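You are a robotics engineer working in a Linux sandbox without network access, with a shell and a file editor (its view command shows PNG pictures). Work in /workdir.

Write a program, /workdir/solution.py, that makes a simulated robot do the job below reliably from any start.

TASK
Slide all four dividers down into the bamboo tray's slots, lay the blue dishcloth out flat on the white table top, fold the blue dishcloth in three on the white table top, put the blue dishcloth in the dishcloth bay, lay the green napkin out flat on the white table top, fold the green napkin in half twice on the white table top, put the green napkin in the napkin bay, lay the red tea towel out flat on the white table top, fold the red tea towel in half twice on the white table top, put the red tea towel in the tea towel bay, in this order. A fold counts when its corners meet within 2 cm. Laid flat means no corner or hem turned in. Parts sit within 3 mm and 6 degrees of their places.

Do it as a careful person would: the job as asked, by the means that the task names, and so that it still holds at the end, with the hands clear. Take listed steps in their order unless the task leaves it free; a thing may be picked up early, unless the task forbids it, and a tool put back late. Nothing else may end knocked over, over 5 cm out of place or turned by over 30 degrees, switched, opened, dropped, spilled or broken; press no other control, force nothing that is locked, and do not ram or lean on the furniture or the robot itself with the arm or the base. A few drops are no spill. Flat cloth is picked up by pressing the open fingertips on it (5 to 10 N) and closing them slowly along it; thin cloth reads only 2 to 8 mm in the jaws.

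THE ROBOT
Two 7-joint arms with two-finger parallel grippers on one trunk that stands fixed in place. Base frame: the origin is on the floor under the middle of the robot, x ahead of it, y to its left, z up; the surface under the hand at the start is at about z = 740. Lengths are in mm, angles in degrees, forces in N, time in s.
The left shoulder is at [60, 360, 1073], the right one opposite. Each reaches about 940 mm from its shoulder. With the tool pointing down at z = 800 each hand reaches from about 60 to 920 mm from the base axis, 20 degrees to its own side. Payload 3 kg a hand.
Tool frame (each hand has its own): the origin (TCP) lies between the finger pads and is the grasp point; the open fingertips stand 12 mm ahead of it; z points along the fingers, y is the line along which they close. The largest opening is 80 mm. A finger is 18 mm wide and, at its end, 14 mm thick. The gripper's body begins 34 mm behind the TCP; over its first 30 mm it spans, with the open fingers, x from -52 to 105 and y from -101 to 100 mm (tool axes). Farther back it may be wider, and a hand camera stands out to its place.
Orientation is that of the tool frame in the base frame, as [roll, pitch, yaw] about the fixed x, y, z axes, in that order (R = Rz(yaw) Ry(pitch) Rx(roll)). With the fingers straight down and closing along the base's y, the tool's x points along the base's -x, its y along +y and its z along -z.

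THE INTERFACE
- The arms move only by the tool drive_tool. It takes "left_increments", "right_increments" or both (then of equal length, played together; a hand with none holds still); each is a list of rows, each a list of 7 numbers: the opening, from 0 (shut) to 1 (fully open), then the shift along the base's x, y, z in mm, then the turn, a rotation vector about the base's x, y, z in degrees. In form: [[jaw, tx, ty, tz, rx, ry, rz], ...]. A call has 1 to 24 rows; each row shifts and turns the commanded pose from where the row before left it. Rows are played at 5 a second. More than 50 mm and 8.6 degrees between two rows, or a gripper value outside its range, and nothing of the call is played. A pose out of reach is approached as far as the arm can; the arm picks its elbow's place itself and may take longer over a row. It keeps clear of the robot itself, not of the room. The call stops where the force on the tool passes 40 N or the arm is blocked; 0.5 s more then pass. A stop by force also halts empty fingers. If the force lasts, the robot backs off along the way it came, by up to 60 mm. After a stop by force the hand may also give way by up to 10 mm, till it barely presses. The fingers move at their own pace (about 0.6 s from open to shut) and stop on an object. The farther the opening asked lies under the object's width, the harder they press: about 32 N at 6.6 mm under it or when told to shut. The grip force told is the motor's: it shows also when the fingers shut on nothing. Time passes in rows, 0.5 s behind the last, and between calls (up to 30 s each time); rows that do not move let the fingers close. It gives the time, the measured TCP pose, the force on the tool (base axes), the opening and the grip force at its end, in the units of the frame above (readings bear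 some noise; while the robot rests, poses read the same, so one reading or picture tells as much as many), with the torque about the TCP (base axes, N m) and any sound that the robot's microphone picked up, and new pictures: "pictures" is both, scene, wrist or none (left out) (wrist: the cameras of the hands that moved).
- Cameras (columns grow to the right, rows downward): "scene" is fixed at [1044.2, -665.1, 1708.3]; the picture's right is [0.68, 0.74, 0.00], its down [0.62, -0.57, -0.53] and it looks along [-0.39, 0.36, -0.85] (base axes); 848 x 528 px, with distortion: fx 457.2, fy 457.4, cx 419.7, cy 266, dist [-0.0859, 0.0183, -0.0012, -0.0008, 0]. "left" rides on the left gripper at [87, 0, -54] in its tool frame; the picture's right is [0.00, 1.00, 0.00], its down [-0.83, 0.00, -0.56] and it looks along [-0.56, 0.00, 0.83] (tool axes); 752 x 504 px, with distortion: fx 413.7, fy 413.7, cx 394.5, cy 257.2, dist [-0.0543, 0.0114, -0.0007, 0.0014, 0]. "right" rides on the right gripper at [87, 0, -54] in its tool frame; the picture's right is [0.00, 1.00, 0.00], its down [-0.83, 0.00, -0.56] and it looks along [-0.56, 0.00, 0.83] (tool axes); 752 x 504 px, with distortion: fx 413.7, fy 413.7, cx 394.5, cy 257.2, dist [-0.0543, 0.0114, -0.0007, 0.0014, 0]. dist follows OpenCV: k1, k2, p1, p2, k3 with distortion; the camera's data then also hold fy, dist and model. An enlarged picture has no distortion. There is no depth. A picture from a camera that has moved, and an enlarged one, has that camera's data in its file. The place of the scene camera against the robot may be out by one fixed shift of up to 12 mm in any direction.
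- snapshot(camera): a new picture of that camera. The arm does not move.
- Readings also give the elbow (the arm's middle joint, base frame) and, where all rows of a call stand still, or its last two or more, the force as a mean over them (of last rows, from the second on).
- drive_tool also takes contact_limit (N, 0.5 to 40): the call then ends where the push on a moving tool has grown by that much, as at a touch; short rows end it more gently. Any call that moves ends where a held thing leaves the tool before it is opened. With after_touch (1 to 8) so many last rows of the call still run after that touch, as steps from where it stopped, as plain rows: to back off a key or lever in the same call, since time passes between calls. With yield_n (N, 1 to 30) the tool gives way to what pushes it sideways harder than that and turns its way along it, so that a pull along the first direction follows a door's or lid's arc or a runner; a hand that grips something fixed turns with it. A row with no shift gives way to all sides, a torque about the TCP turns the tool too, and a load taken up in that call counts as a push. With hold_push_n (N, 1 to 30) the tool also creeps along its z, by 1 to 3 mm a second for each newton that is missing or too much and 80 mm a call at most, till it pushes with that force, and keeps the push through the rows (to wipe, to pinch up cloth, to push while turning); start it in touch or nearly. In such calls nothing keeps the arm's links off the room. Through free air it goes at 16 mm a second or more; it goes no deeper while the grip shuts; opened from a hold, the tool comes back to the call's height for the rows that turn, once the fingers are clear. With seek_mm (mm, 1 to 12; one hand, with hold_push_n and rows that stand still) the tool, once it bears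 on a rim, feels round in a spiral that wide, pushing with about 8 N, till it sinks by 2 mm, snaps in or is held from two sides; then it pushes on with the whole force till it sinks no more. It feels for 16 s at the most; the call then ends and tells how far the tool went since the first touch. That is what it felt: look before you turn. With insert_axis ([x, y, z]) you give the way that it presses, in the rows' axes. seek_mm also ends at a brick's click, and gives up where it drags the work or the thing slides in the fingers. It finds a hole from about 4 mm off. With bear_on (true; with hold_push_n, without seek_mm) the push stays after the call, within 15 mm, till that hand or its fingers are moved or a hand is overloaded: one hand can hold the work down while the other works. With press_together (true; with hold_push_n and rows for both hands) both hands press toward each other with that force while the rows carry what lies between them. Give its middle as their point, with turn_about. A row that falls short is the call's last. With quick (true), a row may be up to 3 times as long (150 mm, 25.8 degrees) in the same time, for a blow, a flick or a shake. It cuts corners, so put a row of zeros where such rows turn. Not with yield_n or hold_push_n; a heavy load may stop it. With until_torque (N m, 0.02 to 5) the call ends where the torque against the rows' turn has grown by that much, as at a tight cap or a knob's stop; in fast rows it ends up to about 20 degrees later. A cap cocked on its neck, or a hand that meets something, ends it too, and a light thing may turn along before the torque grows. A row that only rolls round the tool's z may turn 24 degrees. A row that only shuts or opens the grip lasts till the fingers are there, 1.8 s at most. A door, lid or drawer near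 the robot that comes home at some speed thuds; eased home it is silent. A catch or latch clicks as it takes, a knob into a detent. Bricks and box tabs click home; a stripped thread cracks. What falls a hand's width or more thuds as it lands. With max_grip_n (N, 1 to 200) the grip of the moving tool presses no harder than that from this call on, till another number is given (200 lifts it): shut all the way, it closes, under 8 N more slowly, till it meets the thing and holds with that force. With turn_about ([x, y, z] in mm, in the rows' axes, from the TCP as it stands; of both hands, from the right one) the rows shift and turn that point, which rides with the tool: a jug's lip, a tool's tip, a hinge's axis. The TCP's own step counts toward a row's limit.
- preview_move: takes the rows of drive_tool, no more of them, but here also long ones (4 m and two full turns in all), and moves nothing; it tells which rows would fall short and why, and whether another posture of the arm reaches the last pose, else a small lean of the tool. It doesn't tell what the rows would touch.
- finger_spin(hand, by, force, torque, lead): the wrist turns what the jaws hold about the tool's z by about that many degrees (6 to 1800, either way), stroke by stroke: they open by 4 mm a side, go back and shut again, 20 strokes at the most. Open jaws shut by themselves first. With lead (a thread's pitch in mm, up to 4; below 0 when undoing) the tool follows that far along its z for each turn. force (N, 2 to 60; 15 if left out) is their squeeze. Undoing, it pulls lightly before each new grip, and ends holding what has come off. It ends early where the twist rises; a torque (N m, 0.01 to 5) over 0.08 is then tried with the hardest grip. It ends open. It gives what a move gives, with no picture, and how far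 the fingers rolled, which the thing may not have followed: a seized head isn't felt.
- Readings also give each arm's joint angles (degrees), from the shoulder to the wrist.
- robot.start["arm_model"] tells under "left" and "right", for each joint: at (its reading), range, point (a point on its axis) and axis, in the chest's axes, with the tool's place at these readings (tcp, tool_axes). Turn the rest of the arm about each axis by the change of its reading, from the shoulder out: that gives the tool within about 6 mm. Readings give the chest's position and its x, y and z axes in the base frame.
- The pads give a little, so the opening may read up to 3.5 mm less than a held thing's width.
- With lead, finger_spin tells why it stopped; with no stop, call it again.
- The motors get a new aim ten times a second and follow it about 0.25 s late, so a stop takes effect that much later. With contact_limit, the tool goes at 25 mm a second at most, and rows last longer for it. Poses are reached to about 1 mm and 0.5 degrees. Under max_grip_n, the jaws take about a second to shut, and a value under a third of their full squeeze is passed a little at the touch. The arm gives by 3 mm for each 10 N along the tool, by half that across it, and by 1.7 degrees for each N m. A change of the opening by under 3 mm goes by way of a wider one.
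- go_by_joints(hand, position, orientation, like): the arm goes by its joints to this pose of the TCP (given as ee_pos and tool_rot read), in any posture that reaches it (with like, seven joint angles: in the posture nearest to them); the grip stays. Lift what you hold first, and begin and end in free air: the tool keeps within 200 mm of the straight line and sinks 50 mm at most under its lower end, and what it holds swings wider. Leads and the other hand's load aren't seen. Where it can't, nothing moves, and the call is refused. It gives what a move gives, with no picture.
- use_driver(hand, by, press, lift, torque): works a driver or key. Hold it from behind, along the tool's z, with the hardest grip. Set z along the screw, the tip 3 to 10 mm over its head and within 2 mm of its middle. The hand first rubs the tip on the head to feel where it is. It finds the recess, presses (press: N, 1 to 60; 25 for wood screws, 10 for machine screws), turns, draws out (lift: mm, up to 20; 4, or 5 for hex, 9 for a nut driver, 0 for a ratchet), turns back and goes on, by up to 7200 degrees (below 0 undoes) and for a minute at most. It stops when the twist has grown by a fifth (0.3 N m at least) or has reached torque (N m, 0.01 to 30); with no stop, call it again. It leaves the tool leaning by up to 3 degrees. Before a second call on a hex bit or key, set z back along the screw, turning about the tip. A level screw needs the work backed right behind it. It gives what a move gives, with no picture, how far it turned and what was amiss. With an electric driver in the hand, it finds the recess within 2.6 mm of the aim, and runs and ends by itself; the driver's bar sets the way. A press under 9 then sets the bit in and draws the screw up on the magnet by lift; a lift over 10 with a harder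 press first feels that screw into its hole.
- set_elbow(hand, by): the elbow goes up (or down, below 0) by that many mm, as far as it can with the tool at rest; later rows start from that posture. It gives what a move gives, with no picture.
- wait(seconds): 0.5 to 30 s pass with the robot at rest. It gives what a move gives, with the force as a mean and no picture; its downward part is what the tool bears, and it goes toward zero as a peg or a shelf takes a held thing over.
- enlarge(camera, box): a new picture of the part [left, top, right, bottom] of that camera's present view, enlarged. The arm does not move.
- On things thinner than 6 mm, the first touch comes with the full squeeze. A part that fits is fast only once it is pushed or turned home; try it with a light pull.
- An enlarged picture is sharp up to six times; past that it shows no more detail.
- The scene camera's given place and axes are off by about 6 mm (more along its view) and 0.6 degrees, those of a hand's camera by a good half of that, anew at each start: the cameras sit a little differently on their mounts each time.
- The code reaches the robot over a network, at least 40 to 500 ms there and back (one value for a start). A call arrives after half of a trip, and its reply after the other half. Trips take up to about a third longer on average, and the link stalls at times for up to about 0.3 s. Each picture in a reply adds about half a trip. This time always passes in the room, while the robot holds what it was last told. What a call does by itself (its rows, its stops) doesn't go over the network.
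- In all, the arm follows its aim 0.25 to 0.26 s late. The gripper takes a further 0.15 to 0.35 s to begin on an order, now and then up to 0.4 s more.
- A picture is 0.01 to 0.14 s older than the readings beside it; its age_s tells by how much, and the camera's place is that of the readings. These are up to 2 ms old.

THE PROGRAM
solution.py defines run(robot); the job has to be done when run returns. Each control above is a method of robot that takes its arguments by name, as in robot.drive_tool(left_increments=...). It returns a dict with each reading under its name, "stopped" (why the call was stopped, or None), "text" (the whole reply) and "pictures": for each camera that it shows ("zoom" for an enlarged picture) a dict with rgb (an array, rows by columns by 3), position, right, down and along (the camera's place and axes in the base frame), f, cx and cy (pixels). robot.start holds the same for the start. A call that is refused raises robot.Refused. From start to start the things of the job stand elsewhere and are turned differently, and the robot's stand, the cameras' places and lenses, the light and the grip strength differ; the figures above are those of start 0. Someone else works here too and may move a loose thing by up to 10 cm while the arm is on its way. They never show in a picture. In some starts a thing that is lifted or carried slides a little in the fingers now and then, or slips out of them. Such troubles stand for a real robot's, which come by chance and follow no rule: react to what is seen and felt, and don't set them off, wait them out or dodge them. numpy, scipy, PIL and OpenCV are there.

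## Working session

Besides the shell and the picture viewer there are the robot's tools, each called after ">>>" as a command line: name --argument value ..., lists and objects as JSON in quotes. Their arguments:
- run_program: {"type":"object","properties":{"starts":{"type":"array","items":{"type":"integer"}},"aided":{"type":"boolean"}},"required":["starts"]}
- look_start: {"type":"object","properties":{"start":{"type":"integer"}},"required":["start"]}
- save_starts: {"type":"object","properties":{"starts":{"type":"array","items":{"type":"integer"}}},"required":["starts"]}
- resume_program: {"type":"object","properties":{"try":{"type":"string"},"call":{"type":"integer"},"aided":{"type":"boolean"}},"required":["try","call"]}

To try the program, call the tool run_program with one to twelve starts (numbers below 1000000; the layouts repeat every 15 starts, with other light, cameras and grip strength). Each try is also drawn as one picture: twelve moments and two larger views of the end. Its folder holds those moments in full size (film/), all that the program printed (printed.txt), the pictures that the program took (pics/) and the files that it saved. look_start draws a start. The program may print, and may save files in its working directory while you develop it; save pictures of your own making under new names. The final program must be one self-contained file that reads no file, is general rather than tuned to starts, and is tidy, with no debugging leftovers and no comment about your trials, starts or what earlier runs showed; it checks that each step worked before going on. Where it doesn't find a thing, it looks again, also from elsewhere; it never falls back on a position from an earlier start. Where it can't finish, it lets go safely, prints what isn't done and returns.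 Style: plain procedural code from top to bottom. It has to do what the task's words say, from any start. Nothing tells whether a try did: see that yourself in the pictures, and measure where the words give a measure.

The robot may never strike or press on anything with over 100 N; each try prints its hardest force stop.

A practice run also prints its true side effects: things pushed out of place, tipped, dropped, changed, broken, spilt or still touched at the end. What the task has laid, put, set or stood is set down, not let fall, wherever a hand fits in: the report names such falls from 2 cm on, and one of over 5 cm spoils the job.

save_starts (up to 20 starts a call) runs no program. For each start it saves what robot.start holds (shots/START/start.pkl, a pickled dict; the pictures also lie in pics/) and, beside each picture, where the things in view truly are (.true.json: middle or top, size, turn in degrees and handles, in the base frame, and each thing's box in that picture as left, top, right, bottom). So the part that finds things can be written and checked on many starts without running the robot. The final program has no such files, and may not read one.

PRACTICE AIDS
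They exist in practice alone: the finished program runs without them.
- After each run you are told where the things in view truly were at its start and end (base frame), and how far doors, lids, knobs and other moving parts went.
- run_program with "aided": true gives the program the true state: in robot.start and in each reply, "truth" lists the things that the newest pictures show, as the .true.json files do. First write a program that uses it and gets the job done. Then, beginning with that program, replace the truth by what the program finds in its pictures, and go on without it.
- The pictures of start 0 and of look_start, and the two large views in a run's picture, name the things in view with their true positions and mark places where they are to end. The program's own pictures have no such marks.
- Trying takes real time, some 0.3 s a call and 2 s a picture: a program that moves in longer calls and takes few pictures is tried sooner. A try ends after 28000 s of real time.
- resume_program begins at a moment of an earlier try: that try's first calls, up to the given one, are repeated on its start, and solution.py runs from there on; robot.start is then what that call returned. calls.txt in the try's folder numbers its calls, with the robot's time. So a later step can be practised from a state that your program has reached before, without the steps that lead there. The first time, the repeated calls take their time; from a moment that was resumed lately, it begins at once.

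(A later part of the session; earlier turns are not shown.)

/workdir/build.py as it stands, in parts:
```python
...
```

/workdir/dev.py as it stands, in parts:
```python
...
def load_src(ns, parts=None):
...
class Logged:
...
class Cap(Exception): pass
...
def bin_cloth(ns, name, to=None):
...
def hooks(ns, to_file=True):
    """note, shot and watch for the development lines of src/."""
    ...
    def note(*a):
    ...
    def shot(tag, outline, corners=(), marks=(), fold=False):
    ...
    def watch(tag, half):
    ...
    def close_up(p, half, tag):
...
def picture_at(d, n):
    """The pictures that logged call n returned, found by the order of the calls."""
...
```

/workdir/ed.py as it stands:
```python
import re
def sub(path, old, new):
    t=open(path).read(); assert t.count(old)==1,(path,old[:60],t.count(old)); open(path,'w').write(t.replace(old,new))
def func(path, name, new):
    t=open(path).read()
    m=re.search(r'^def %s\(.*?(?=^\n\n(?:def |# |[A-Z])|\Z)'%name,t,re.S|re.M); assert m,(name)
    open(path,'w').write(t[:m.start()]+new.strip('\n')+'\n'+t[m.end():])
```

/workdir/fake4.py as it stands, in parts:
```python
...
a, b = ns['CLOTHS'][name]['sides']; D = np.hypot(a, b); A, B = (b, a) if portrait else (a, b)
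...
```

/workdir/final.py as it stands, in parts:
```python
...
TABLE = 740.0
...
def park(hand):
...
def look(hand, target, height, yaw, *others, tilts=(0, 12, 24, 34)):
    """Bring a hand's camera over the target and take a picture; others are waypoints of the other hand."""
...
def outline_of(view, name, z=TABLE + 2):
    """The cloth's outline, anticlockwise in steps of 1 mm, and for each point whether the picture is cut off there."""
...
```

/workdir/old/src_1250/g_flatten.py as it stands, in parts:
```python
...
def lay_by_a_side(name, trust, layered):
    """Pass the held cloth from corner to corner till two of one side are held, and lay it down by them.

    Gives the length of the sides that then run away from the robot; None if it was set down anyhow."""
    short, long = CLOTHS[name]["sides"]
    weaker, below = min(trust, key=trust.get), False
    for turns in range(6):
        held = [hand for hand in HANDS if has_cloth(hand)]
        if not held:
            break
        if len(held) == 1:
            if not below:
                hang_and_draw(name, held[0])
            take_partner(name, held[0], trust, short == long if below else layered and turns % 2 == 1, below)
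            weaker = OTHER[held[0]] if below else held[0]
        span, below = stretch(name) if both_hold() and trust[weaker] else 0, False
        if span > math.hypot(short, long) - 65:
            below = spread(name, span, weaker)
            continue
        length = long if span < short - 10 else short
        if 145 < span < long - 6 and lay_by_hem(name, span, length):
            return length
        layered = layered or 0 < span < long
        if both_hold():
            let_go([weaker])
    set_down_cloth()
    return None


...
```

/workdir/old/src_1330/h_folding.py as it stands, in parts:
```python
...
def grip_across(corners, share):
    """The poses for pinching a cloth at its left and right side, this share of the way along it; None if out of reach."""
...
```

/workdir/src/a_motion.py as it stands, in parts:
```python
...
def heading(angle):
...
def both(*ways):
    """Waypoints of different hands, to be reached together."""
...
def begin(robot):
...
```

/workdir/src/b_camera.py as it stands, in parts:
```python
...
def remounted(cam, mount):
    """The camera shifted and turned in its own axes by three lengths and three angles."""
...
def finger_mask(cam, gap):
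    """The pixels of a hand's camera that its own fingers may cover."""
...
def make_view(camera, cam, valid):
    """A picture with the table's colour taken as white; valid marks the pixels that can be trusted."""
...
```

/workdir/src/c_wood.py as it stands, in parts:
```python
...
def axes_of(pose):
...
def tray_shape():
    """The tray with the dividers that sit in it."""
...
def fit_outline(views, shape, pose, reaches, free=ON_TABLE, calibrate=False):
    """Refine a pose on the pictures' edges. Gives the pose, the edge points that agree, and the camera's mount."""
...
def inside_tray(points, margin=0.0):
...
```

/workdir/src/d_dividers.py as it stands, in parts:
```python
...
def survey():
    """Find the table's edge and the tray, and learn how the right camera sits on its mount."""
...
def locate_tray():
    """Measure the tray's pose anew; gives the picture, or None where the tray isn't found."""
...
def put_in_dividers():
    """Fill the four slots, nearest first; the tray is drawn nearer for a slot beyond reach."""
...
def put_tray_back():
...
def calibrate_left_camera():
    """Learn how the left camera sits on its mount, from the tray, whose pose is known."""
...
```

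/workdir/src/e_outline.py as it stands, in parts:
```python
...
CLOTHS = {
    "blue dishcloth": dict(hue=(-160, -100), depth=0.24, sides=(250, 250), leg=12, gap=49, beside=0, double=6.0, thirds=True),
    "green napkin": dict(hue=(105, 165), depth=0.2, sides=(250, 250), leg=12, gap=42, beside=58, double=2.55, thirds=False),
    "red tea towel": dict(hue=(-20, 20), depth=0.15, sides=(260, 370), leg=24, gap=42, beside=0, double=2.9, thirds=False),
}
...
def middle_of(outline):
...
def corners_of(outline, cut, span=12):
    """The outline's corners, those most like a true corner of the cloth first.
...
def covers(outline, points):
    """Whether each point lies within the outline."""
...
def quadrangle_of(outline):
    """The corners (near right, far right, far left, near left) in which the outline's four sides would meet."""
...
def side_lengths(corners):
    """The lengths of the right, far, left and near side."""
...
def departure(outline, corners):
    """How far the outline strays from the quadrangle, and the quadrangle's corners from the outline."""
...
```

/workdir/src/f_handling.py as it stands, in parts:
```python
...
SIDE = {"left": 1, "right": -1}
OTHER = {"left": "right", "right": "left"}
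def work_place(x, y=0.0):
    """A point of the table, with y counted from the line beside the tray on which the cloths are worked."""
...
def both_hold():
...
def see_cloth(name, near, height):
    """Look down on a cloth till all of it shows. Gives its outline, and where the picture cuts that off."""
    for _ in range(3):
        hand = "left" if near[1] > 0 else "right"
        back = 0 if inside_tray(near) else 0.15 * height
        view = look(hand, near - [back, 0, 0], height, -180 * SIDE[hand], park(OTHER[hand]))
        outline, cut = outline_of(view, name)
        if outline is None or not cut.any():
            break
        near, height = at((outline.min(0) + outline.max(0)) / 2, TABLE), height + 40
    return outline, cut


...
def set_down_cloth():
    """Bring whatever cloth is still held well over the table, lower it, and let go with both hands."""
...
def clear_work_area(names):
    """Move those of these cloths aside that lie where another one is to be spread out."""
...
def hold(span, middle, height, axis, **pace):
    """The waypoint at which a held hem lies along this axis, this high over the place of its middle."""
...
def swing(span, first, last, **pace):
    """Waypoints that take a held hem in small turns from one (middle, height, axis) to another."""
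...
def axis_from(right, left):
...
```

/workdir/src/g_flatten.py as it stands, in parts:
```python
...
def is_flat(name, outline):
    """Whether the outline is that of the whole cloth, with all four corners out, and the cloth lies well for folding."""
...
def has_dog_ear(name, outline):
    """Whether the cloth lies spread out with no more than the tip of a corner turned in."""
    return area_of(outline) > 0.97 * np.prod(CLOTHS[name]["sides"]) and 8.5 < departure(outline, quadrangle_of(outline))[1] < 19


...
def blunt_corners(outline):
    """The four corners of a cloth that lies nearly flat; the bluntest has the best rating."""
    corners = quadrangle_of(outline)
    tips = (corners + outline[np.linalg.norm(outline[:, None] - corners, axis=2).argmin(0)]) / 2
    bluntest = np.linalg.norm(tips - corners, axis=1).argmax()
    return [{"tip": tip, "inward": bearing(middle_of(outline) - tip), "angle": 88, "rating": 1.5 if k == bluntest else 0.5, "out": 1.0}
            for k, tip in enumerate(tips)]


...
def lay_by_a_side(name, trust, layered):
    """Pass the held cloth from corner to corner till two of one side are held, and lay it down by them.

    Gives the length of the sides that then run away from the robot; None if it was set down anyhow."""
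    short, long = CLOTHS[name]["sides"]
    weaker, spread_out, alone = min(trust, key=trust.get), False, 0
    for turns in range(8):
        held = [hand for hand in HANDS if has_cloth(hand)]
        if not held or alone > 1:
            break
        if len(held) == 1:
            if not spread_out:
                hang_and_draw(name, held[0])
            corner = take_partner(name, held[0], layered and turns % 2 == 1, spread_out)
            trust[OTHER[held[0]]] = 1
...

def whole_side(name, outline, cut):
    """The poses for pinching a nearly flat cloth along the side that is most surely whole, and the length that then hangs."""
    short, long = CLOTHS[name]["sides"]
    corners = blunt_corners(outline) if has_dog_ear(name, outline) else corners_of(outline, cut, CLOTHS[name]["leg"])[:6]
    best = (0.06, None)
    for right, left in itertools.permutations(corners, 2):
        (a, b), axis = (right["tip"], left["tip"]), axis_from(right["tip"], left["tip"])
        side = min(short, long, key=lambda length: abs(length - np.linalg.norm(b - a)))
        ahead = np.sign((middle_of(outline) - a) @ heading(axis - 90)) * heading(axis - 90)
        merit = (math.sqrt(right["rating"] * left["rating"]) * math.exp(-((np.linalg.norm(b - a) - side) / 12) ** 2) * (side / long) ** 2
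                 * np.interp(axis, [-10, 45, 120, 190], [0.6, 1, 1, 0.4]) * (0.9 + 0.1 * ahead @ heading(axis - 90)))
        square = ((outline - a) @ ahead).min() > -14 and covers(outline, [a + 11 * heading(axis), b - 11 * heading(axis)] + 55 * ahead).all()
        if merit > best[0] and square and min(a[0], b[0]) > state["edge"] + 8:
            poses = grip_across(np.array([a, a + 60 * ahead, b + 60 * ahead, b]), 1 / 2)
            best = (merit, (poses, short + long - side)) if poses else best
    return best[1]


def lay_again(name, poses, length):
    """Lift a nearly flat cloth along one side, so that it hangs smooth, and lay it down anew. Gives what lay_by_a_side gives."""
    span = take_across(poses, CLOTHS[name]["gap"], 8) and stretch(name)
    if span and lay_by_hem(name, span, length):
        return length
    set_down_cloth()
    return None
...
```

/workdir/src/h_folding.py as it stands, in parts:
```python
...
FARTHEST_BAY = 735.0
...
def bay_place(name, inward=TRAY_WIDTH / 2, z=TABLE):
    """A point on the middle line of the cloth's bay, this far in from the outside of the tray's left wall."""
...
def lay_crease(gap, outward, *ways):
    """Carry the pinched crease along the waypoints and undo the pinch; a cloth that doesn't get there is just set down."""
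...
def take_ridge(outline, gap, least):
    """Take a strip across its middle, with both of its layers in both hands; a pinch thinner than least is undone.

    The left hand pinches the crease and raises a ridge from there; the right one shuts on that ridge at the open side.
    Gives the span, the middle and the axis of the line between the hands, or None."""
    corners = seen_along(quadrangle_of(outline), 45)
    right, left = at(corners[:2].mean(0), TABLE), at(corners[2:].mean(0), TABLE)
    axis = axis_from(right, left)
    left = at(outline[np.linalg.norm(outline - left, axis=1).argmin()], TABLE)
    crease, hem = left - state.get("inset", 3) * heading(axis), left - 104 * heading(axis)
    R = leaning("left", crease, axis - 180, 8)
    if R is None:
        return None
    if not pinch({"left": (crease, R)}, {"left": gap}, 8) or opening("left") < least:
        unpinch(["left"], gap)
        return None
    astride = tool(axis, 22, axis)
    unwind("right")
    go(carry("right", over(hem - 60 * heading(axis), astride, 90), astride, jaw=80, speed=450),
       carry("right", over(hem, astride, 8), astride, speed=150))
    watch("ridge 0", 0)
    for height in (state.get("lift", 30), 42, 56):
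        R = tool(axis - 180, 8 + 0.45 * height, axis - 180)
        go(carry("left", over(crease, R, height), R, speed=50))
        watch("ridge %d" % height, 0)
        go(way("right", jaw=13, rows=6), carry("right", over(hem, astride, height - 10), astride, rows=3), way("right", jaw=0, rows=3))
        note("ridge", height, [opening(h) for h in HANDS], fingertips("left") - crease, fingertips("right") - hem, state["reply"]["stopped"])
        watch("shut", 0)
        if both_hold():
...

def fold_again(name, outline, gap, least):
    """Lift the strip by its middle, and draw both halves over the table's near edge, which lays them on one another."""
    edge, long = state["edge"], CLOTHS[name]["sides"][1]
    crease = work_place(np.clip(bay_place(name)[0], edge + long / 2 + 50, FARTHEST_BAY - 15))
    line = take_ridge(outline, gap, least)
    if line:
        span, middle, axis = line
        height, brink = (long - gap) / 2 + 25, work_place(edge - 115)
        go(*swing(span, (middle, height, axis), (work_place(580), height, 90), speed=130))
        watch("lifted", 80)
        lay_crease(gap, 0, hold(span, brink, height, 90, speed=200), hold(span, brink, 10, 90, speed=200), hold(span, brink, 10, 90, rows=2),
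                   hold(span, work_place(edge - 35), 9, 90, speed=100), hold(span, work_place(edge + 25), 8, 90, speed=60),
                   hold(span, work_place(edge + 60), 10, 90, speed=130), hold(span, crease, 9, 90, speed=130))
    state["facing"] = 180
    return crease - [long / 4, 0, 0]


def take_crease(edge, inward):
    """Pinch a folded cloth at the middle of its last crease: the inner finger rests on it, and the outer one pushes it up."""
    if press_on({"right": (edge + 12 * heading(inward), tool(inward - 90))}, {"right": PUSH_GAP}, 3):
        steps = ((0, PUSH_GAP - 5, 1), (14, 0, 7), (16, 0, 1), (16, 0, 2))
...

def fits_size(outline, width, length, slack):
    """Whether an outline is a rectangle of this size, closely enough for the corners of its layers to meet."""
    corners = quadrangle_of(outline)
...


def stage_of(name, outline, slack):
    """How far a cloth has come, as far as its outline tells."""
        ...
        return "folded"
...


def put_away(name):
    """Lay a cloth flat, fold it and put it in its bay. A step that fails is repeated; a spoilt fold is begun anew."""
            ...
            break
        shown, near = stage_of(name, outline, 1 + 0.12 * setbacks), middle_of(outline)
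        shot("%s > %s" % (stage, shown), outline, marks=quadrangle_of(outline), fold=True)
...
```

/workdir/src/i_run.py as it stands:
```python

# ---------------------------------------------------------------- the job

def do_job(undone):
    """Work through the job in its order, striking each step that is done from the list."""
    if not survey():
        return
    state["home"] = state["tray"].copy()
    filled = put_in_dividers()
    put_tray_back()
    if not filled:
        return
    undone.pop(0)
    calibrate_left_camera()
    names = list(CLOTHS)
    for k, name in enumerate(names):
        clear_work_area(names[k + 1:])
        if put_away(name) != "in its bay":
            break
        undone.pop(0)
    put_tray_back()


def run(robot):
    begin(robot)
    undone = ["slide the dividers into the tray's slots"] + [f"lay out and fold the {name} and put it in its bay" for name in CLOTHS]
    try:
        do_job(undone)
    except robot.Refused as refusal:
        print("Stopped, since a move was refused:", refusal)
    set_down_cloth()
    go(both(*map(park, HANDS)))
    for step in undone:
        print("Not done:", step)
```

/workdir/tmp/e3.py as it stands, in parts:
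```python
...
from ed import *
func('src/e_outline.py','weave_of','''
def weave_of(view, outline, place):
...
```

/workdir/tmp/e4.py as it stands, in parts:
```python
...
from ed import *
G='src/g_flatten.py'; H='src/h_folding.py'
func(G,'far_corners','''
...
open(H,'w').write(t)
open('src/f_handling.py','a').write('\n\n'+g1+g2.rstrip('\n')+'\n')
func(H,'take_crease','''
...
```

```bash
cd /workdir; python3 - <<'E'
from ed import *
h='src/h_folding.py'; g='src/g_flatten.py'; e='src/e_outline.py'; r='src/i_run.py'
sub(h,'state.get("inset", 3)','5'); sub(h,'state.get("lift", 30)','30')
sub(e,'double=2.55','double=2.15')
func(h,'fold_again','''
def fold_again(name, outline, gap, least):
    """Lift the strip by its middle, and draw both halves over the table's near edge, which lays them on one another.

    The right hand has more cloth in its jaws, so it stays a little behind, which keeps the crease square to the pull."""
    edge, long = state["edge"], CLOTHS[name]["sides"][1]
    crease = np.clip(bay_place(name)[0], edge + long / 2 + 50, FARTHEST_BAY - 15)
    line = take_ridge(outline, gap, least)
    if line:
        span, middle, axis = line
        top = (long - gap) / 2 + 25
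        go(*swing(span, (middle, top, axis), (work_place(580), top, 90), speed=130))
        watch("lifted", 80)
        if both_hold():
            go(*[hold(span, work_place(edge - 115), height, 90, speed=200) for height in (top, 10)])
        path = ((edge - 35, 9, 100), (edge + 25, 8, 60), (edge + 60, 10, 130), (crease, 9, 130))
        lay_crease(gap, 0, *[hold(span, work_place(x), height, 85, speed=speed) for x, height, speed in path])
    state["facing"] = 180
    return work_place(crease - long / 4)
''')
func(h,'fits_size','''
def fits_size(outline, size, room):
    """Whether an outline is a rectangle of this width and length, neither of which it passes by more than its room."""
    corners, room = quadrangle_of(outline), np.resize(room, 4)
    misfits = [np.roll(side_lengths(corners), k) - np.resize(size, 4) for k in (0, 1)]
    return any(m.min() > -1.4 * room.max() and (m < room).all() for m in misfits) and max(departure(outline, corners)) < room.max()
''')
func(h,'stage_of','''
def stage_of(name, outline, room):
    """How far a cloth has come, as far as its outline tells; room is how far the layers of a fold may stand out."""
    short, long = CLOTHS[name]["sides"]
    folded = (short / 3, long) if CLOTHS[name]["thirds"] else (short / 2, long / 2)
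    if inside_tray(outline).any():
        in_bay = (np.abs((outline - bay_place(name)) @ axes_of(state["tray"]))[:, :2] < [BAYS[name][1] / 2 + 8, 156]).all()
        return "in its bay" if in_bay and fits_size(outline, folded, room + 5) else "crumpled"
    if fits_size(outline, folded, room):
        return "folded"
    if fits_size(outline, (short / 2, long), (room / 2 + 1, room + 5)):
        return "folded once"
    return "flat" if is_flat(name, outline) else "crumpled"
''')
sub(h,'1 + 0.12 * setbacks','min(14 + setbacks, 20)')
sub(g,'[1] < 19','[1] < 27'); sub(g,'for turns in range(8)','for turns in range(6)')
sub(g,'"rating": 1.5 if k == bluntest','"rating": 6 if k == bluntest')
func(g,'whole_side','''
def whole_side(name, outline, cut):
    """The poses for pinching a nearly flat cloth along the side that is most surely whole, and the length that then hangs.

    The table's edge opens a dog-ear that lies under the near hem, so the cloth is turned over if one has stayed there."""
    short, long = CLOTHS[name]["sides"]
    corners, turn_over = corners_of(outline, cut, CLOTHS[name]["leg"])[:6], False
    if has_dog_ear(name, outline):
        corners = blunt_corners(outline)
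        turn_over = max(corners, key=lambda c: c["rating"])["tip"][0] < middle_of(outline)[0]
    best = (0.06, None)
    for right, left in itertools.permutations(corners, 2):
        (a, b), axis = (right["tip"], left["tip"]), axis_from(right["tip"], left["tip"])
        side = min(short, long, key=lambda length: abs(length - np.linalg.norm(b - a)))
        behind = (middle_of(outline) - a) @ heading(axis - 90) < 0
        ahead = heading(axis - 90 + 180 * behind)
        merit = (math.sqrt(right["rating"] * left["rating"]) * math.exp(-((np.linalg.norm(b - a) - side) / 12) ** 2) * (side / long) ** 2
                 * np.interp(axis, [-10, 45, 120, 190], [0.6, 1, 1, 0.4]) * (0.8 if behind else 0.1 if turn_over else 1))
        square = ((outline - a) @ ahead).min() > -14 and covers(outline, [a + 11 * heading(axis), b - 11 * heading(axis)] + 55 * ahead).all()
        if merit > best[0] and square and min(a[0], b[0]) > state["edge"] + 8:
            poses = grip_across(np.array([a, a + 60 * ahead, b + 60 * ahead, b]), 1 / 2)
            best = (merit, (poses, short + long - side)) if poses else best
    return best[1]
''')
open(r,'w').write('''

# ---------------------------------------------------------------- the job

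def do_job():
    """Work through the job in its order, till a step can't be done."""
    state["home"] = state["tray"].copy()
    filled = put_in_dividers()
    put_tray_back()
    if filled:
        calibrate_left_camera()
        names = list(CLOTHS)
        for k, name in enumerate(names):
            clear_work_area(names[k + 1:])
            if put_away(name) != "in its bay":
                break
        put_tray_back()


def left_undone():
    """Take a last look at the tray, and list what isn't as the job asks."""
    view, undone = locate_tray(), []
    if view is None:
        return ["the last check, since the tray wasn't found"]
    edges = [len(fit_outline([view], [divider], state["tray"], (2,), free=[])[1]) for divider in tray_shape()[len(TRAY):]]
    note("edges", edges)
    if len(edges) < 4 or min(edges) < 15:
        undone.append("slide all four dividers into the tray's slots")
    for name in CLOTHS:
        outline, _ = see_cloth(name, bay_place(name), 400)
        shot("last", outline, fold=True)
        if outline is None or stage_of(name, outline, 20) != "in its bay":
            undone.append(f"lay out and fold the {name} and put it in its bay")
    return undone


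def run(robot):
    begin(robot)
    undone = ["the whole job, since the tray wasn't found"]
    try:
        if survey():
            do_job()
            undone = left_undone()
    except robot.Refused as refusal:
        undone = [f"the rest of the job, since a move was refused: {refusal}"]
        set_down_cloth()
    go(both(*map(park, HANDS)))
    for step in undone:
        print("Not done:", step)
''')
E
cat tmp/ws.py; cat fake4.py | head -60; ls runs | grep -c . ; grep -l "> in its bay" runs/*/notes.txt
```

```text
import sys,glob,re; sys.path.insert(0,'/workdir')
import dev; dev.load_src(globals())
ims=[]
for run in sys.argv[1:]:
  for d in sorted(glob.glob('runs/%s_start*'%run)):
    for l in open(d+'/notes.txt'):
        if 'CLOTH' in l: name=l.strip().split('CLOTH ')[1]
        m=re.search(r'\[(\d+) \d+\] shot (\d+) (take \d+|again) (0\.[7-9]|1\.0)',l)
        if not m: continue
        state.update(edge=460., filled=[],white={},tray=np.array([752,-555,740,0,0,0.])); state['way round']=1
        cam=min(dev.picture_at(d,int(m[1])),key=lambda c:c['along'][2])
        v=make_view('x',cam,~finger_mask(cam,80)); o,c=outline_of(v,name)
        s=whole_side(name,o,c)
        im=dev.draw(globals(),v,o,corners_of(o,c,CLOTHS[name]['leg']),[p for p,_ in s[0].values()] if s else [],text=d[-3:]+(' ax %.0f'%axis_from(s[0]['right'][0],s[0]['left'][0]) if s else ' none')+' ear'*int(has_dog_ear(name,o)))
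        ims.append(cv2.resize(im,(265,265),interpolation=cv2.INTER_AREA))
while len(ims)%7: ims.append(ims[0]*0)
cv2.imwrite('tmp/m.png',np.vstack([np.hstack(ims[i:i+7]) for i in range(0,len(ims),7)]))
"""Kinematic dry run of the cloth stage on scripted outlines: catches crashes, rows out of reach and hands too close."""
import sys, os, glob, fake, numpy as np, dev, cv2
from scipy.spatial.transform import Rotation
os.makedirs('/workdir/tmp/dry', exist_ok=True); os.chdir('/workdir/tmp/dry')
ns = {}; dev.load_src(ns); dev.hooks(ns, False); st = ns['state']; h_ = ns['heading']
name = list(ns['CLOTHS'])[int(sys.argv[1])]; ty = float(sys.argv[2]); portrait = len(sys.argv) > 3
f = fake.Fake('/workdir/runs/027_start90', 0, lambda s, h: 3.2); d = f.drive_tool
taut = []
def drive(**kw):
    if kw.get('contact_limit') == 2.5:
        want = taut.pop(0); now = f.r['left_ee_pos'][1] - f.r['right_ee_pos'][1]; e = (want + 8 - now) / 2
        kw['left_increments'] = [[0, 0, e / 4, 0, 0, 0, 0]] * 4; kw['right_increments'] = [[0, 0, -e / 4, 0, 0, 0, 0]] * 4
    for h in ('left', 'right'):
        p = np.array(f.r[h + '_ee_pos']); R = Rotation.from_euler('xyz', f.r[h + '_tool_rot'], degrees=True); worst = (0,); lean = (0,); low = (999,)
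        for row in kw.get(h + '_increments', []):
            p = p + row[1:4]; R = Rotation.from_rotvec(row[4:], degrees=True) * R; M = R.as_matrix()
            m = ns['reach_margin'](h, p, M); l = round(np.degrees(np.arccos(np.clip(-M[2, 2], -1, 1))))
            if m < worst[0]: worst = (m, p.round(), l)
            if l > lean[0] and row[0] == 0: lean = (l, p.round())
            z = min((p + M @ c)[2] for c in [(x, y, -34) for x in (-32, 32) for y in (-100, 100)] + [(105, y, -34) for y in (-30, 30)])
            if z < low[0]: low = (round(z), p.round(), l)
        if worst[0] < -2: print('   OUT OF REACH', h, worst, sys._getframe(2).f_code.co_name)
        if lean[0] > 30: print('   lean', h, lean, sys._getframe(2).f_code.co_name)
        if low[0] < 755: print('   LOW BODY', h, low, sys._getframe(2).f_code.co_name)
    kw.pop('pictures', None); r = d(**kw); r['left_force'] = r['right_force'] = [0, 0, 7.]
    if kw.get('contact_limit') == 2.5: r['stopped'] = 'taut'
    return r
f.drive_tool = drive; f.wait = lambda **kw: f.r
ns['begin'](f); st.update(edge=460, tray=np.array([752, ty, 740, 0, 0, 0.]), filled=[0, 1, 2, 3]); st['way round'] = 1; st['home'] = st['tray'].copy()
y0 = ns['work_place'](0)[1]
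def poly(q):
    q = [np.array([*p[:2], 742.]) for p in q]; n = len(q)
    if np.cross(q[1] - q[0], q[2] - q[1])[2] < 0: q = q[::-1]
    o = np.vstack([np.linspace(q[i], q[(i + 1) % n], int(np.linalg.norm(q[i] - q[(i + 1) % n])), endpoint=False) for i in range(n)])
    return ns['ndimage'].gaussian_filter1d(o, 1.5, axis=0, mode='wrap'), np.zeros(len(o), bool)
def rect(c, a, la, lb):
    return poly([np.array([*c, 742.]) + sa * la / 2 * h_(a) + sb * lb / 2 * h_(a + 90) for sa, sb in ((-1, -1), (1, -1), (1, 1), (-1, 1))])
a, b = ns['CLOTHS'][name]['sides']; D = np.hypot(a, b); A, B = (b, a) if portrait else (a, b)
def holder(): return [h for h in ns['HANDS'] if ns['has_cloth'](h)][0]
def kite():
    h = holder(); p = ns['position'](h); t = -102 * ns['SIDE'][h]
    return poly([p, p + (D - 20) * h_(t), p + (a - 15) * h_(t + 35 * ns['SIDE'][h])])
def apex():
    h = holder(); p = ns['position'](h); t = ns['SPREAD_AXIS'][h] - 90 - 90 * ns['SIDE'][h]
    return poly([p, p + (D - 40) * h_(t), p + (B - 25) * h_(t - np.degrees(np.arctan2(A, B)) * ns['SIDE'][h])])
taut += [D - 40, B - 35, B - 20]; ns['weave_of'] = lambda *a: 0
line = min(ns['bay_place'](name)[0], 735)
script = [lambda: rect((700, y0 + 300), 20, 110, 130), kite, apex, lambda: rect((455 + (A - 50) / 2, y0), 0, A - 50, B), lambda: rect((490 + (A - 25) / 2, y0), 0, A - 25, B), lambda: rect((455 + (A - 50) / 2, y0), 0, A - 50, B),
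          lambda: rect(((533 if name[0] == 'b' else 473 if portrait else 492) + A / 2, y0), 1, A, B)]
if name[0] == 'b': script += [lambda: rect((575, y0), 0, 85, 250)] * 2 + [lambda: rect(ns['bay_place'](name)[:2], 0, 85, 250)]
else: script += [lambda: rect((665, y0 + 20), 45, b, a / 2)] + [lambda: rect((670 - b / 4, y0), 0, b / 2, a / 2)] * 2 + [lambda: rect(ns['bay_place'](name)[:2], 90, b / 2, a / 2)]
it = iter(script); ns['outline_of'] = lambda *a: next(it)(); ns['view_of'] = lambda h: None; ns['locate_tray'] = lambda: 1
ns["holds"] = lambda *a: True; ns["sample"] = lambda *a: np.zeros((3, 3, 3)); ns["project"] = lambda *a: 0; ns["view_of"] = lambda h: {"logs": 0}; ns["share_on_table"] = lambda *a: 1.0
st['by end'] = bool(os.environ.get('END'))
print(ns['put_away'](name), f.r['right_ee_pos'], st['tray'])
232
runs/032_start108/notes.txt
runs/032_start113/notes.txt
runs/032_start118/notes.txt
```

```bash
cd /workdir; for a in "0 -505" "1 -455" "2 -555"; do python3 fake4.py $a 2>&1 | grep -vE "^\[" | tail -8; done; python3 tmp/ws.py 039; grep -h "folded >" runs/0[23]*/notes.txt | cut -c1-140; cat > tmp/ed4.py <<'E'
import sys,glob,re; sys.path.insert(0,'/workdir')
import dev; dev.load_src(globals())
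for d in sorted(glob.glob('runs/036_start*')):
    txt=open(d+'/notes.txt').read()
    g=[np.array(x.split(),float) for x in re.findall(r'\[([-0-9. e]+)\]',[l for l in txt.split('\n') if 'calibrated' in l][0])[1:]]
    out=[]
    trays=re.findall(r'\[(\d+) \d+\] tray \[(.*?)\]',txt)
    for n,t in (trays[1],trays[-1]):
        t=np.array(t.split(),float)
        state.update(edge=460., filled=[0,1,2,3],white={},tray=np.array([t[0],t[1],740,t[2],0,0.])); state['way round']=1
        cam=remounted(dev.picture_at(d,int(n))[0],g[1]); v=make_view('x',cam,~finger_mask(cam,80))
        out.append([len(fit_outline([v], [dv], state["tray"], (2,), free=[])[1]) for dv in tray_shape()[3:]])
    print(d,out)
E
python3 tmp/ed4.py
```

```text
in its bay [533.6, -505.0, 1046.4] [ 752. -505.  740.    0.    0.    0.]
   lean right (32, array([ 880.,  -57., 1000.])) lay_by_hem
   lean right (32, array([ 880.,  -65., 1000.])) lay_by_hem
in its bay [683.6, -455.0, 1046.4] [ 752. -455.  740.    0.    0.    0.]
   lean left (36, array([ 609., -259., 1231.])) hang_and_draw
   lean left (36, array([ 609., -259., 1231.])) hang_and_draw
   lean left (33, array([ 616., -227., 1197.])) hang_and_draw
   lean left (36, array([863.,   6., 879.])) fold_once
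   lean left (31, array([854.,  14., 866.])) lay_crease
in its bay [693.6, -555.0, 1046.4] [ 585. -555.  740.    0.    0.    0.]
[589 1442] shot 41 folded > in its bay area 25111 at [ 752.7 -463.7] [130.5 186.7 139.7 185.7] [5.2 5.7]
[177 389] shot 8 folded > in its bay area 23076 at [ 575.2 -571.1] [ 77.6 263.9  97.8 264.5] [5.7 7.4]
[369 957] shot 26 folded > crumpled area 17759 at [ 720.1 -452.2] [120.1 130.1 142.7 147.4] [10.2 12.7]
[185 431] shot 11 folded > in its bay area 22144 at [ 581.8 -463.9] [ 85.5 260.1  85.4 266.2] [ 8.2 13.1]
[290 657] shot 15 folded > crumpled area 28487 at [ 739.8 -454.9] [169.9 192.9 134.7 191.6] [20.1  4.1]Traceback (most recent call last):
  File "/workdir/tmp/ed4.py", line 11, in <module>
    cam=remounted(dev.picture_at(d,int(n))[0],g[1]); v=make_view('x',cam,~finger_mask(cam,80))
                  ~~~~~~~~~~~~~~^^^^^^^^^^
  File "/workdir/dev.py", line 181, in picture_at
    k = numbers[max(i for i, c in enumerate(calls) if c <= n)]
        ~~~~~~~^^^^^^^^^^^^^^^^^^^^^^^^^^^^^^^^^^^^^^^^^^^^^^^
IndexError: list index out of range
```

View /workdir/tmp/m.png

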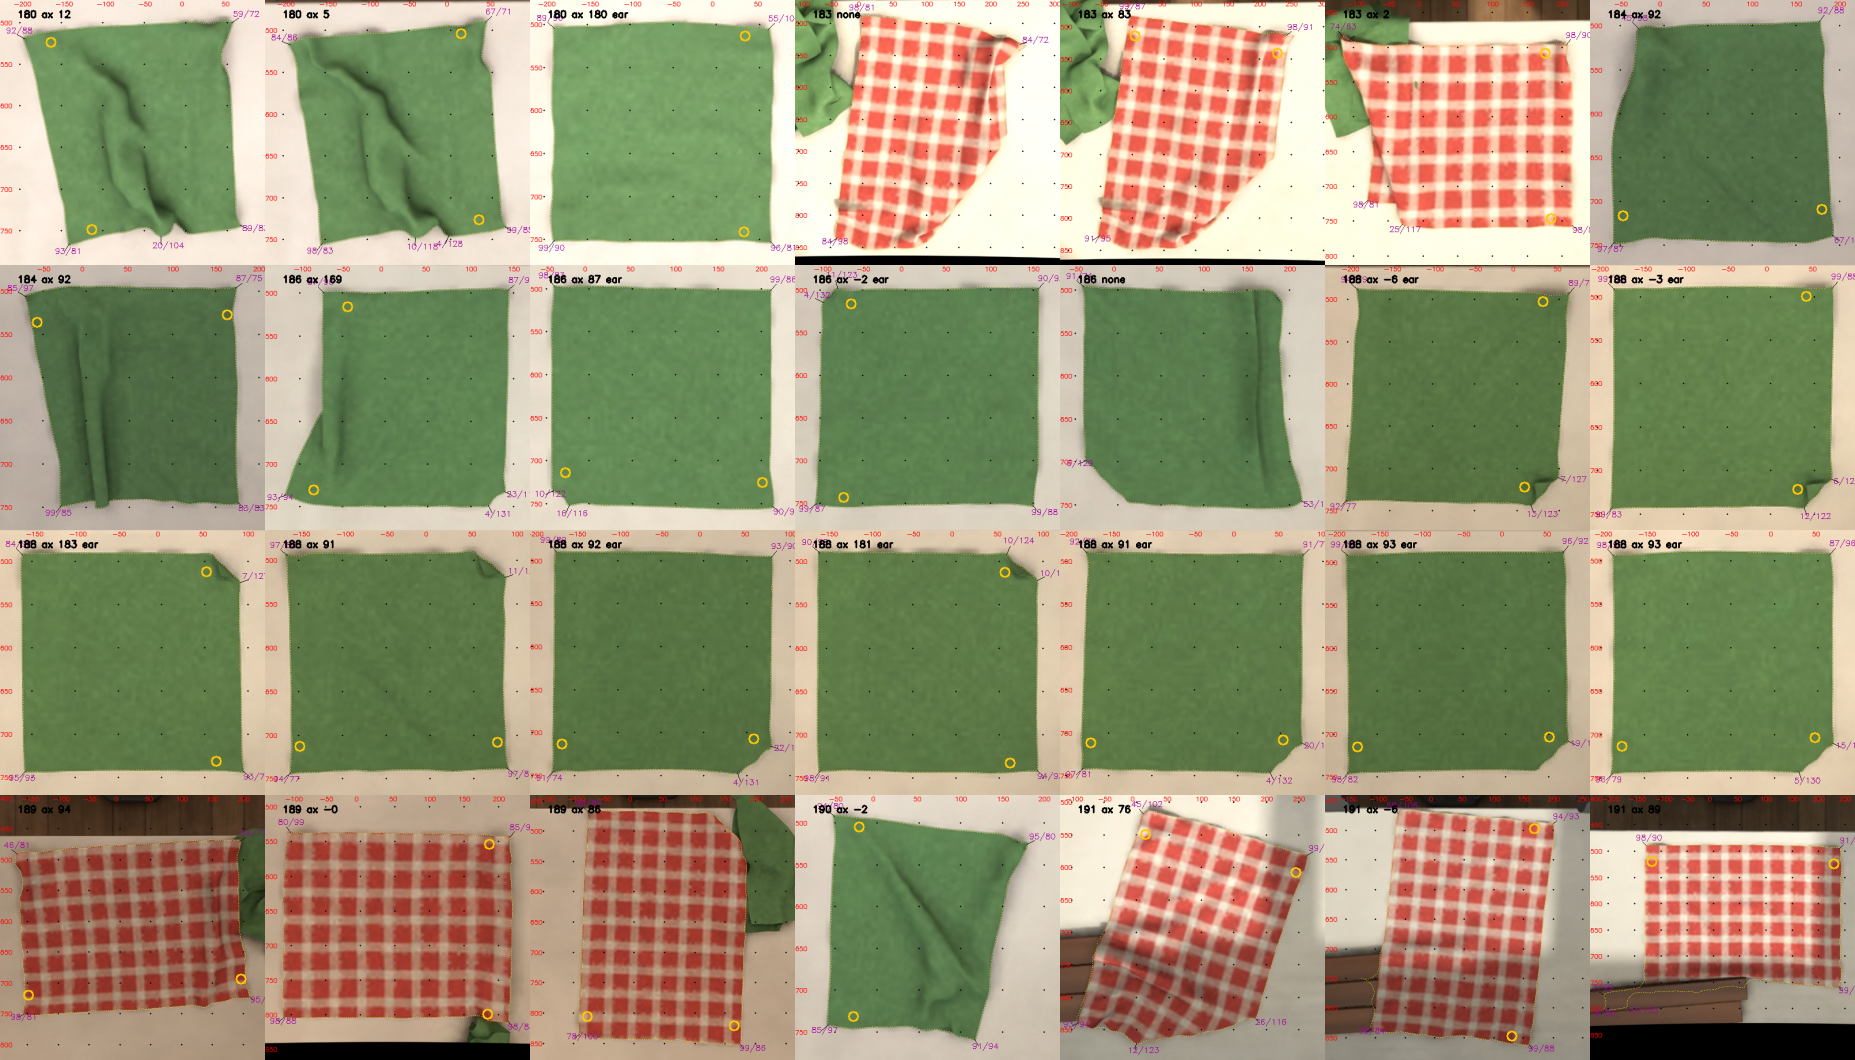

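```bash
cd /workdir; sed -i "s/for n,t in (trays\[1\],trays\[-1\]):/done=int(re.search(r'\\\\[(\\\\d+) \\\\d+\\\\] left \\\\d+',txt)[1]); trays=[x for x in trays if int(x[0])<done]\n    for n,t in (trays[1],trays[-1]):/" tmp/ed4.py; python3 tmp/ed4.py; ls runs/036_start*/pics | head -5; df -h /workdir | tail -1
cat > exp14.py <<'E'
import sys, time, os, traceback
sys.path.insert(0, '/workdir')
import dev
dev.load_src(globals()); dev.hooks(globals())
plain_shot = shot
def shot(tag, outline, corners=(), marks=(), fold=False):
    plain_shot(tag, outline, corners, marks, fold)
    if fold and outline is not None:
        if not tag.startswith('crumpled'):
            close_up(middle_of(outline), 0.62 * np.ptp(outline, axis=0).max() + 40, 't')
        if not tag.endswith(('crumpled', 'bay')):
            state['robot'].cap = max(state['robot'].cap, min(state['robot'].now + 70, 1010))
def run(robot):
    robot = dev.Logged(robot); begin(robot)
    k = state['k'] = int(os.getcwd().split('start')[-1])
    blue, green, red = CLOTHS
    order = ([blue, green, red], [green, red], [red, green])[k % 3]
    state['watched'] = ('towed',); state['close ups'] = True
    robot.cap = 900
    try:
        survey(); state['home'] = state['tray'].copy()
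        note('DIVIDERS', put_in_dividers()); put_tray_back(); calibrate_left_camera()
        if k % 3: dev.bin_cloth(globals(), blue)
        for n, name in enumerate(order):
            if robot.now > 800: break
            if n == 0 or name == green and k % 3 == 0: clear_work_area([red] if name == green else [green, red])
            note('CLOTH', name)
            note('RESULT', name, put_away(name))
        robot.cap = 1000
        put_tray_back(); note('UNDONE', left_undone())
    except dev.Cap:
        note('CAPPED')
    except Exception:
        note(traceback.format_exc())
E
cp exp14.py solution.py
```

```text
/dev/vda        252G  3.9G   78G   5% /
Traceback (most recent call last):
  File "/workdir/tmp/ed4.py", line 12, in <module>
    cam=remounted(dev.picture_at(d,int(n))[0],g[1]); v=make_view('x',cam,~finger_mask(cam,80))
                  ~~~~~~~~~~~~~~^^^^^^^^^^
  File "/workdir/dev.py", line 181, in picture_at
    k = numbers[max(i for i, c in enumerate(calls) if c <= n)]
        ~~~~~~~^^^^^^^^^^^^^^^^^^^^^^^^^^^^^^^^^^^^^^^^^^^^^^^
IndexError: list index out of range
ls: cannot access 'runs/036_start*/pics': No such file or directory
```

```bash
cd /workdir; grep -H "folded >" runs/0[23]*/notes.txt | cut -c1-70; python3 - <<'E'
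import re
t0=0
for l in open('runs/039_start187/calls.log').read().split('\n')[112:186]:
    m=re.match(r'(\d+) real (\d+) sim (\S+) (\S+) rows (\d+) (\{.*?\})',l)
    if m[3]=='None': continue
    t=float(m[3]); print(m[1],'%.1f'%(t-t0),m[5],m[6][1:-1].replace("'",""),end=' | '); t0=t
E
python3 - <<'E'
import glob,re,subprocess
fs=[]
for f in sorted(glob.glob('/workdir/runs/0[23]*/notes.txt')):
    for l in open(f):
        m=re.search(r'shot (\d+) folded > ',l)
        if m: fs+=[f[:-9]+'f%02d.png'%(int(m[1])-1),f[:-9]+'f%02d.png'%int(m[1])]
subprocess.run(['python3','mont.py','4','440']+fs)
E
```

```text
runs/032_start108/notes.txt:[589 1442] shot 41 folded > in its bay are
runs/032_start113/notes.txt:[177 389] shot 8 folded > in its bay area 
runs/032_start114/notes.txt:[369 957] shot 26 folded > crumpled area 1
runs/032_start118/notes.txt:[185 431] shot 11 folded > in its bay area
runs/036_start145/notes.txt:[290 657] shot 15 folded > crumpled area 2
114 334.4 1 pictures: wrist, quick: True | 115 4.0 10 quick: True | 116 1.6 4  | 117 1.9 5 hold_push_n: 7 | 118 7.4 3 hold_push_n: 7 | 119 1.6 1  | 120 4.4 18  | 121 3.9 15  | 122 5.9 24  | 123 1.7 2 pictures: wrist | 124 5.0 0 hand: left, position: [630, 340, 1010], orientation: [180, 0, 180], like: [0, 10, 0, 115, 0, 55, 0] | 125 2.0 6 quick: True | 126 1.7 4  | 127 1.8 5 hold_push_n: 7 | 128 7.5 3 hold_push_n: 7 | 129 1.3 1  | 130 1.2 2  | 131 3.2 11  | 132 2.1 6 contact_limit: 2.5 | 133 4.3 17  | 134 2.0 1  | 135 1.4 2  | 136 3.7 14 pictures: wrist | 137 5.0 13 quick: True | 138 1.7 4  | 139 1.8 5 hold_push_n: 7 | 140 3.4 3 hold_push_n: 7 | 141 1.1 1  | 142 1.2 2  | 143 3.7 14  | 144 1.8 12 contact_limit: 2.5 | 145 3.4 13  | 146 3.0 10 quick: True | 148 2.5 1  | 149 1.2 2  | 150 2.7 8 pictures: wrist, quick: True |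 151 4.4 10 quick: True | 152 2.5 4  | 153 1.8 5 hold_push_n: 4 | 154 2.7 9 hold_push_n: 4 | 155 1.2 2  | 156 2.9 10 pictures: wrist, quick: True | 157 4.1 8 quick: True | 158 2.4 4  | 159 2.7 5 hold_push_n: 8 | 160 7.2 3 hold_push_n: 8 | 161 1.6 1  | 162 5.3 22  | 163 3.0 10  | 164 2.3 7  | 165 1.4 3  | 166 2.1 6 pictures: wrist, quick: True | 168 4.7 11 quick: True | 169 1.7 4  | 170 1.9 5 hold_push_n: 8 | 171 7.4 3 hold_push_n: 8 | 172 4.4 15 quick: True | 174 2.0 3  | 176 5.0 12  | 178 4.7 16  | 180 6.9 24  | 181 3.6 10  | 182 2.2 7  | 183 1.5 3  | 184 2.6 8 pictures: wrist, quick: True | 186 2.5 1 pictures: wrist, quick: True | 
```

View /workdir/tmp/m.png

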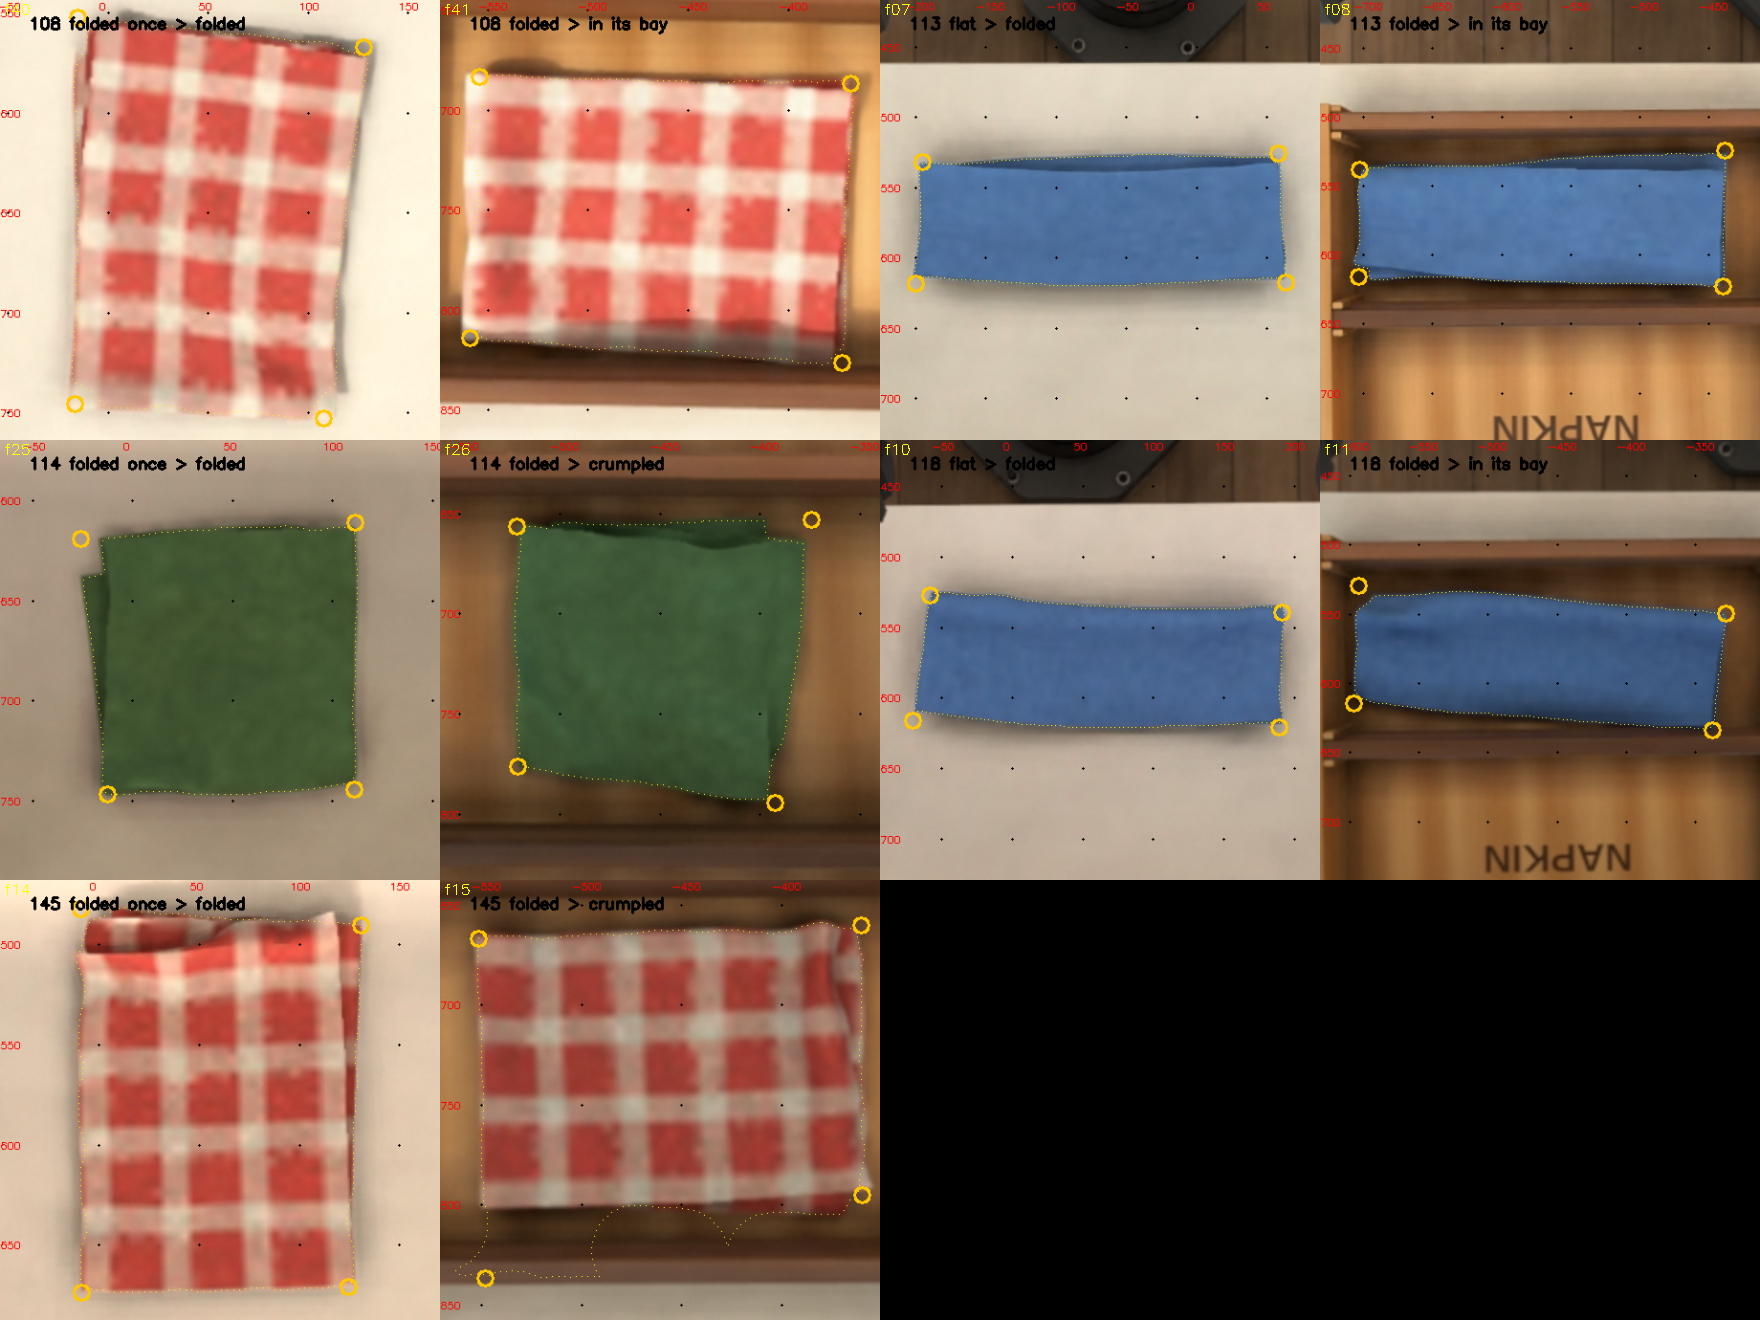

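```bash
cd /workdir; python3 - <<'E'
from ed import *
sub('src/f_handling.py','''        back = 0 if inside_tray(near) else 0.15 * height
        view = look(hand, near - [back, 0, 0], height, -180 * SIDE[hand], park(OTHER[hand]))
        outline, cut = outline_of(view, name)
''','''        back, level = (0, TABLE + 9) if inside_tray(near) else (0.15 * height, TABLE + 2)
        view = look(hand, near - [back, 0, 0], height, -180 * SIDE[hand], park(OTHER[hand]))
        outline, cut = outline_of(view, name, level)
''')
E
python3 fake4.py 1 -505 | tail -1; python3 -m pyflakes --version 2>&1 | head -1; python3 build.py && wc -l final.py
```

```text
in its bay [683.6, -505.0, 1046.4] [ 752. -505.  740.    0.    0.    0.]
python3.13: No module named pyflakes
unused: [] twice: set() lines 1962
1962 final.py
```

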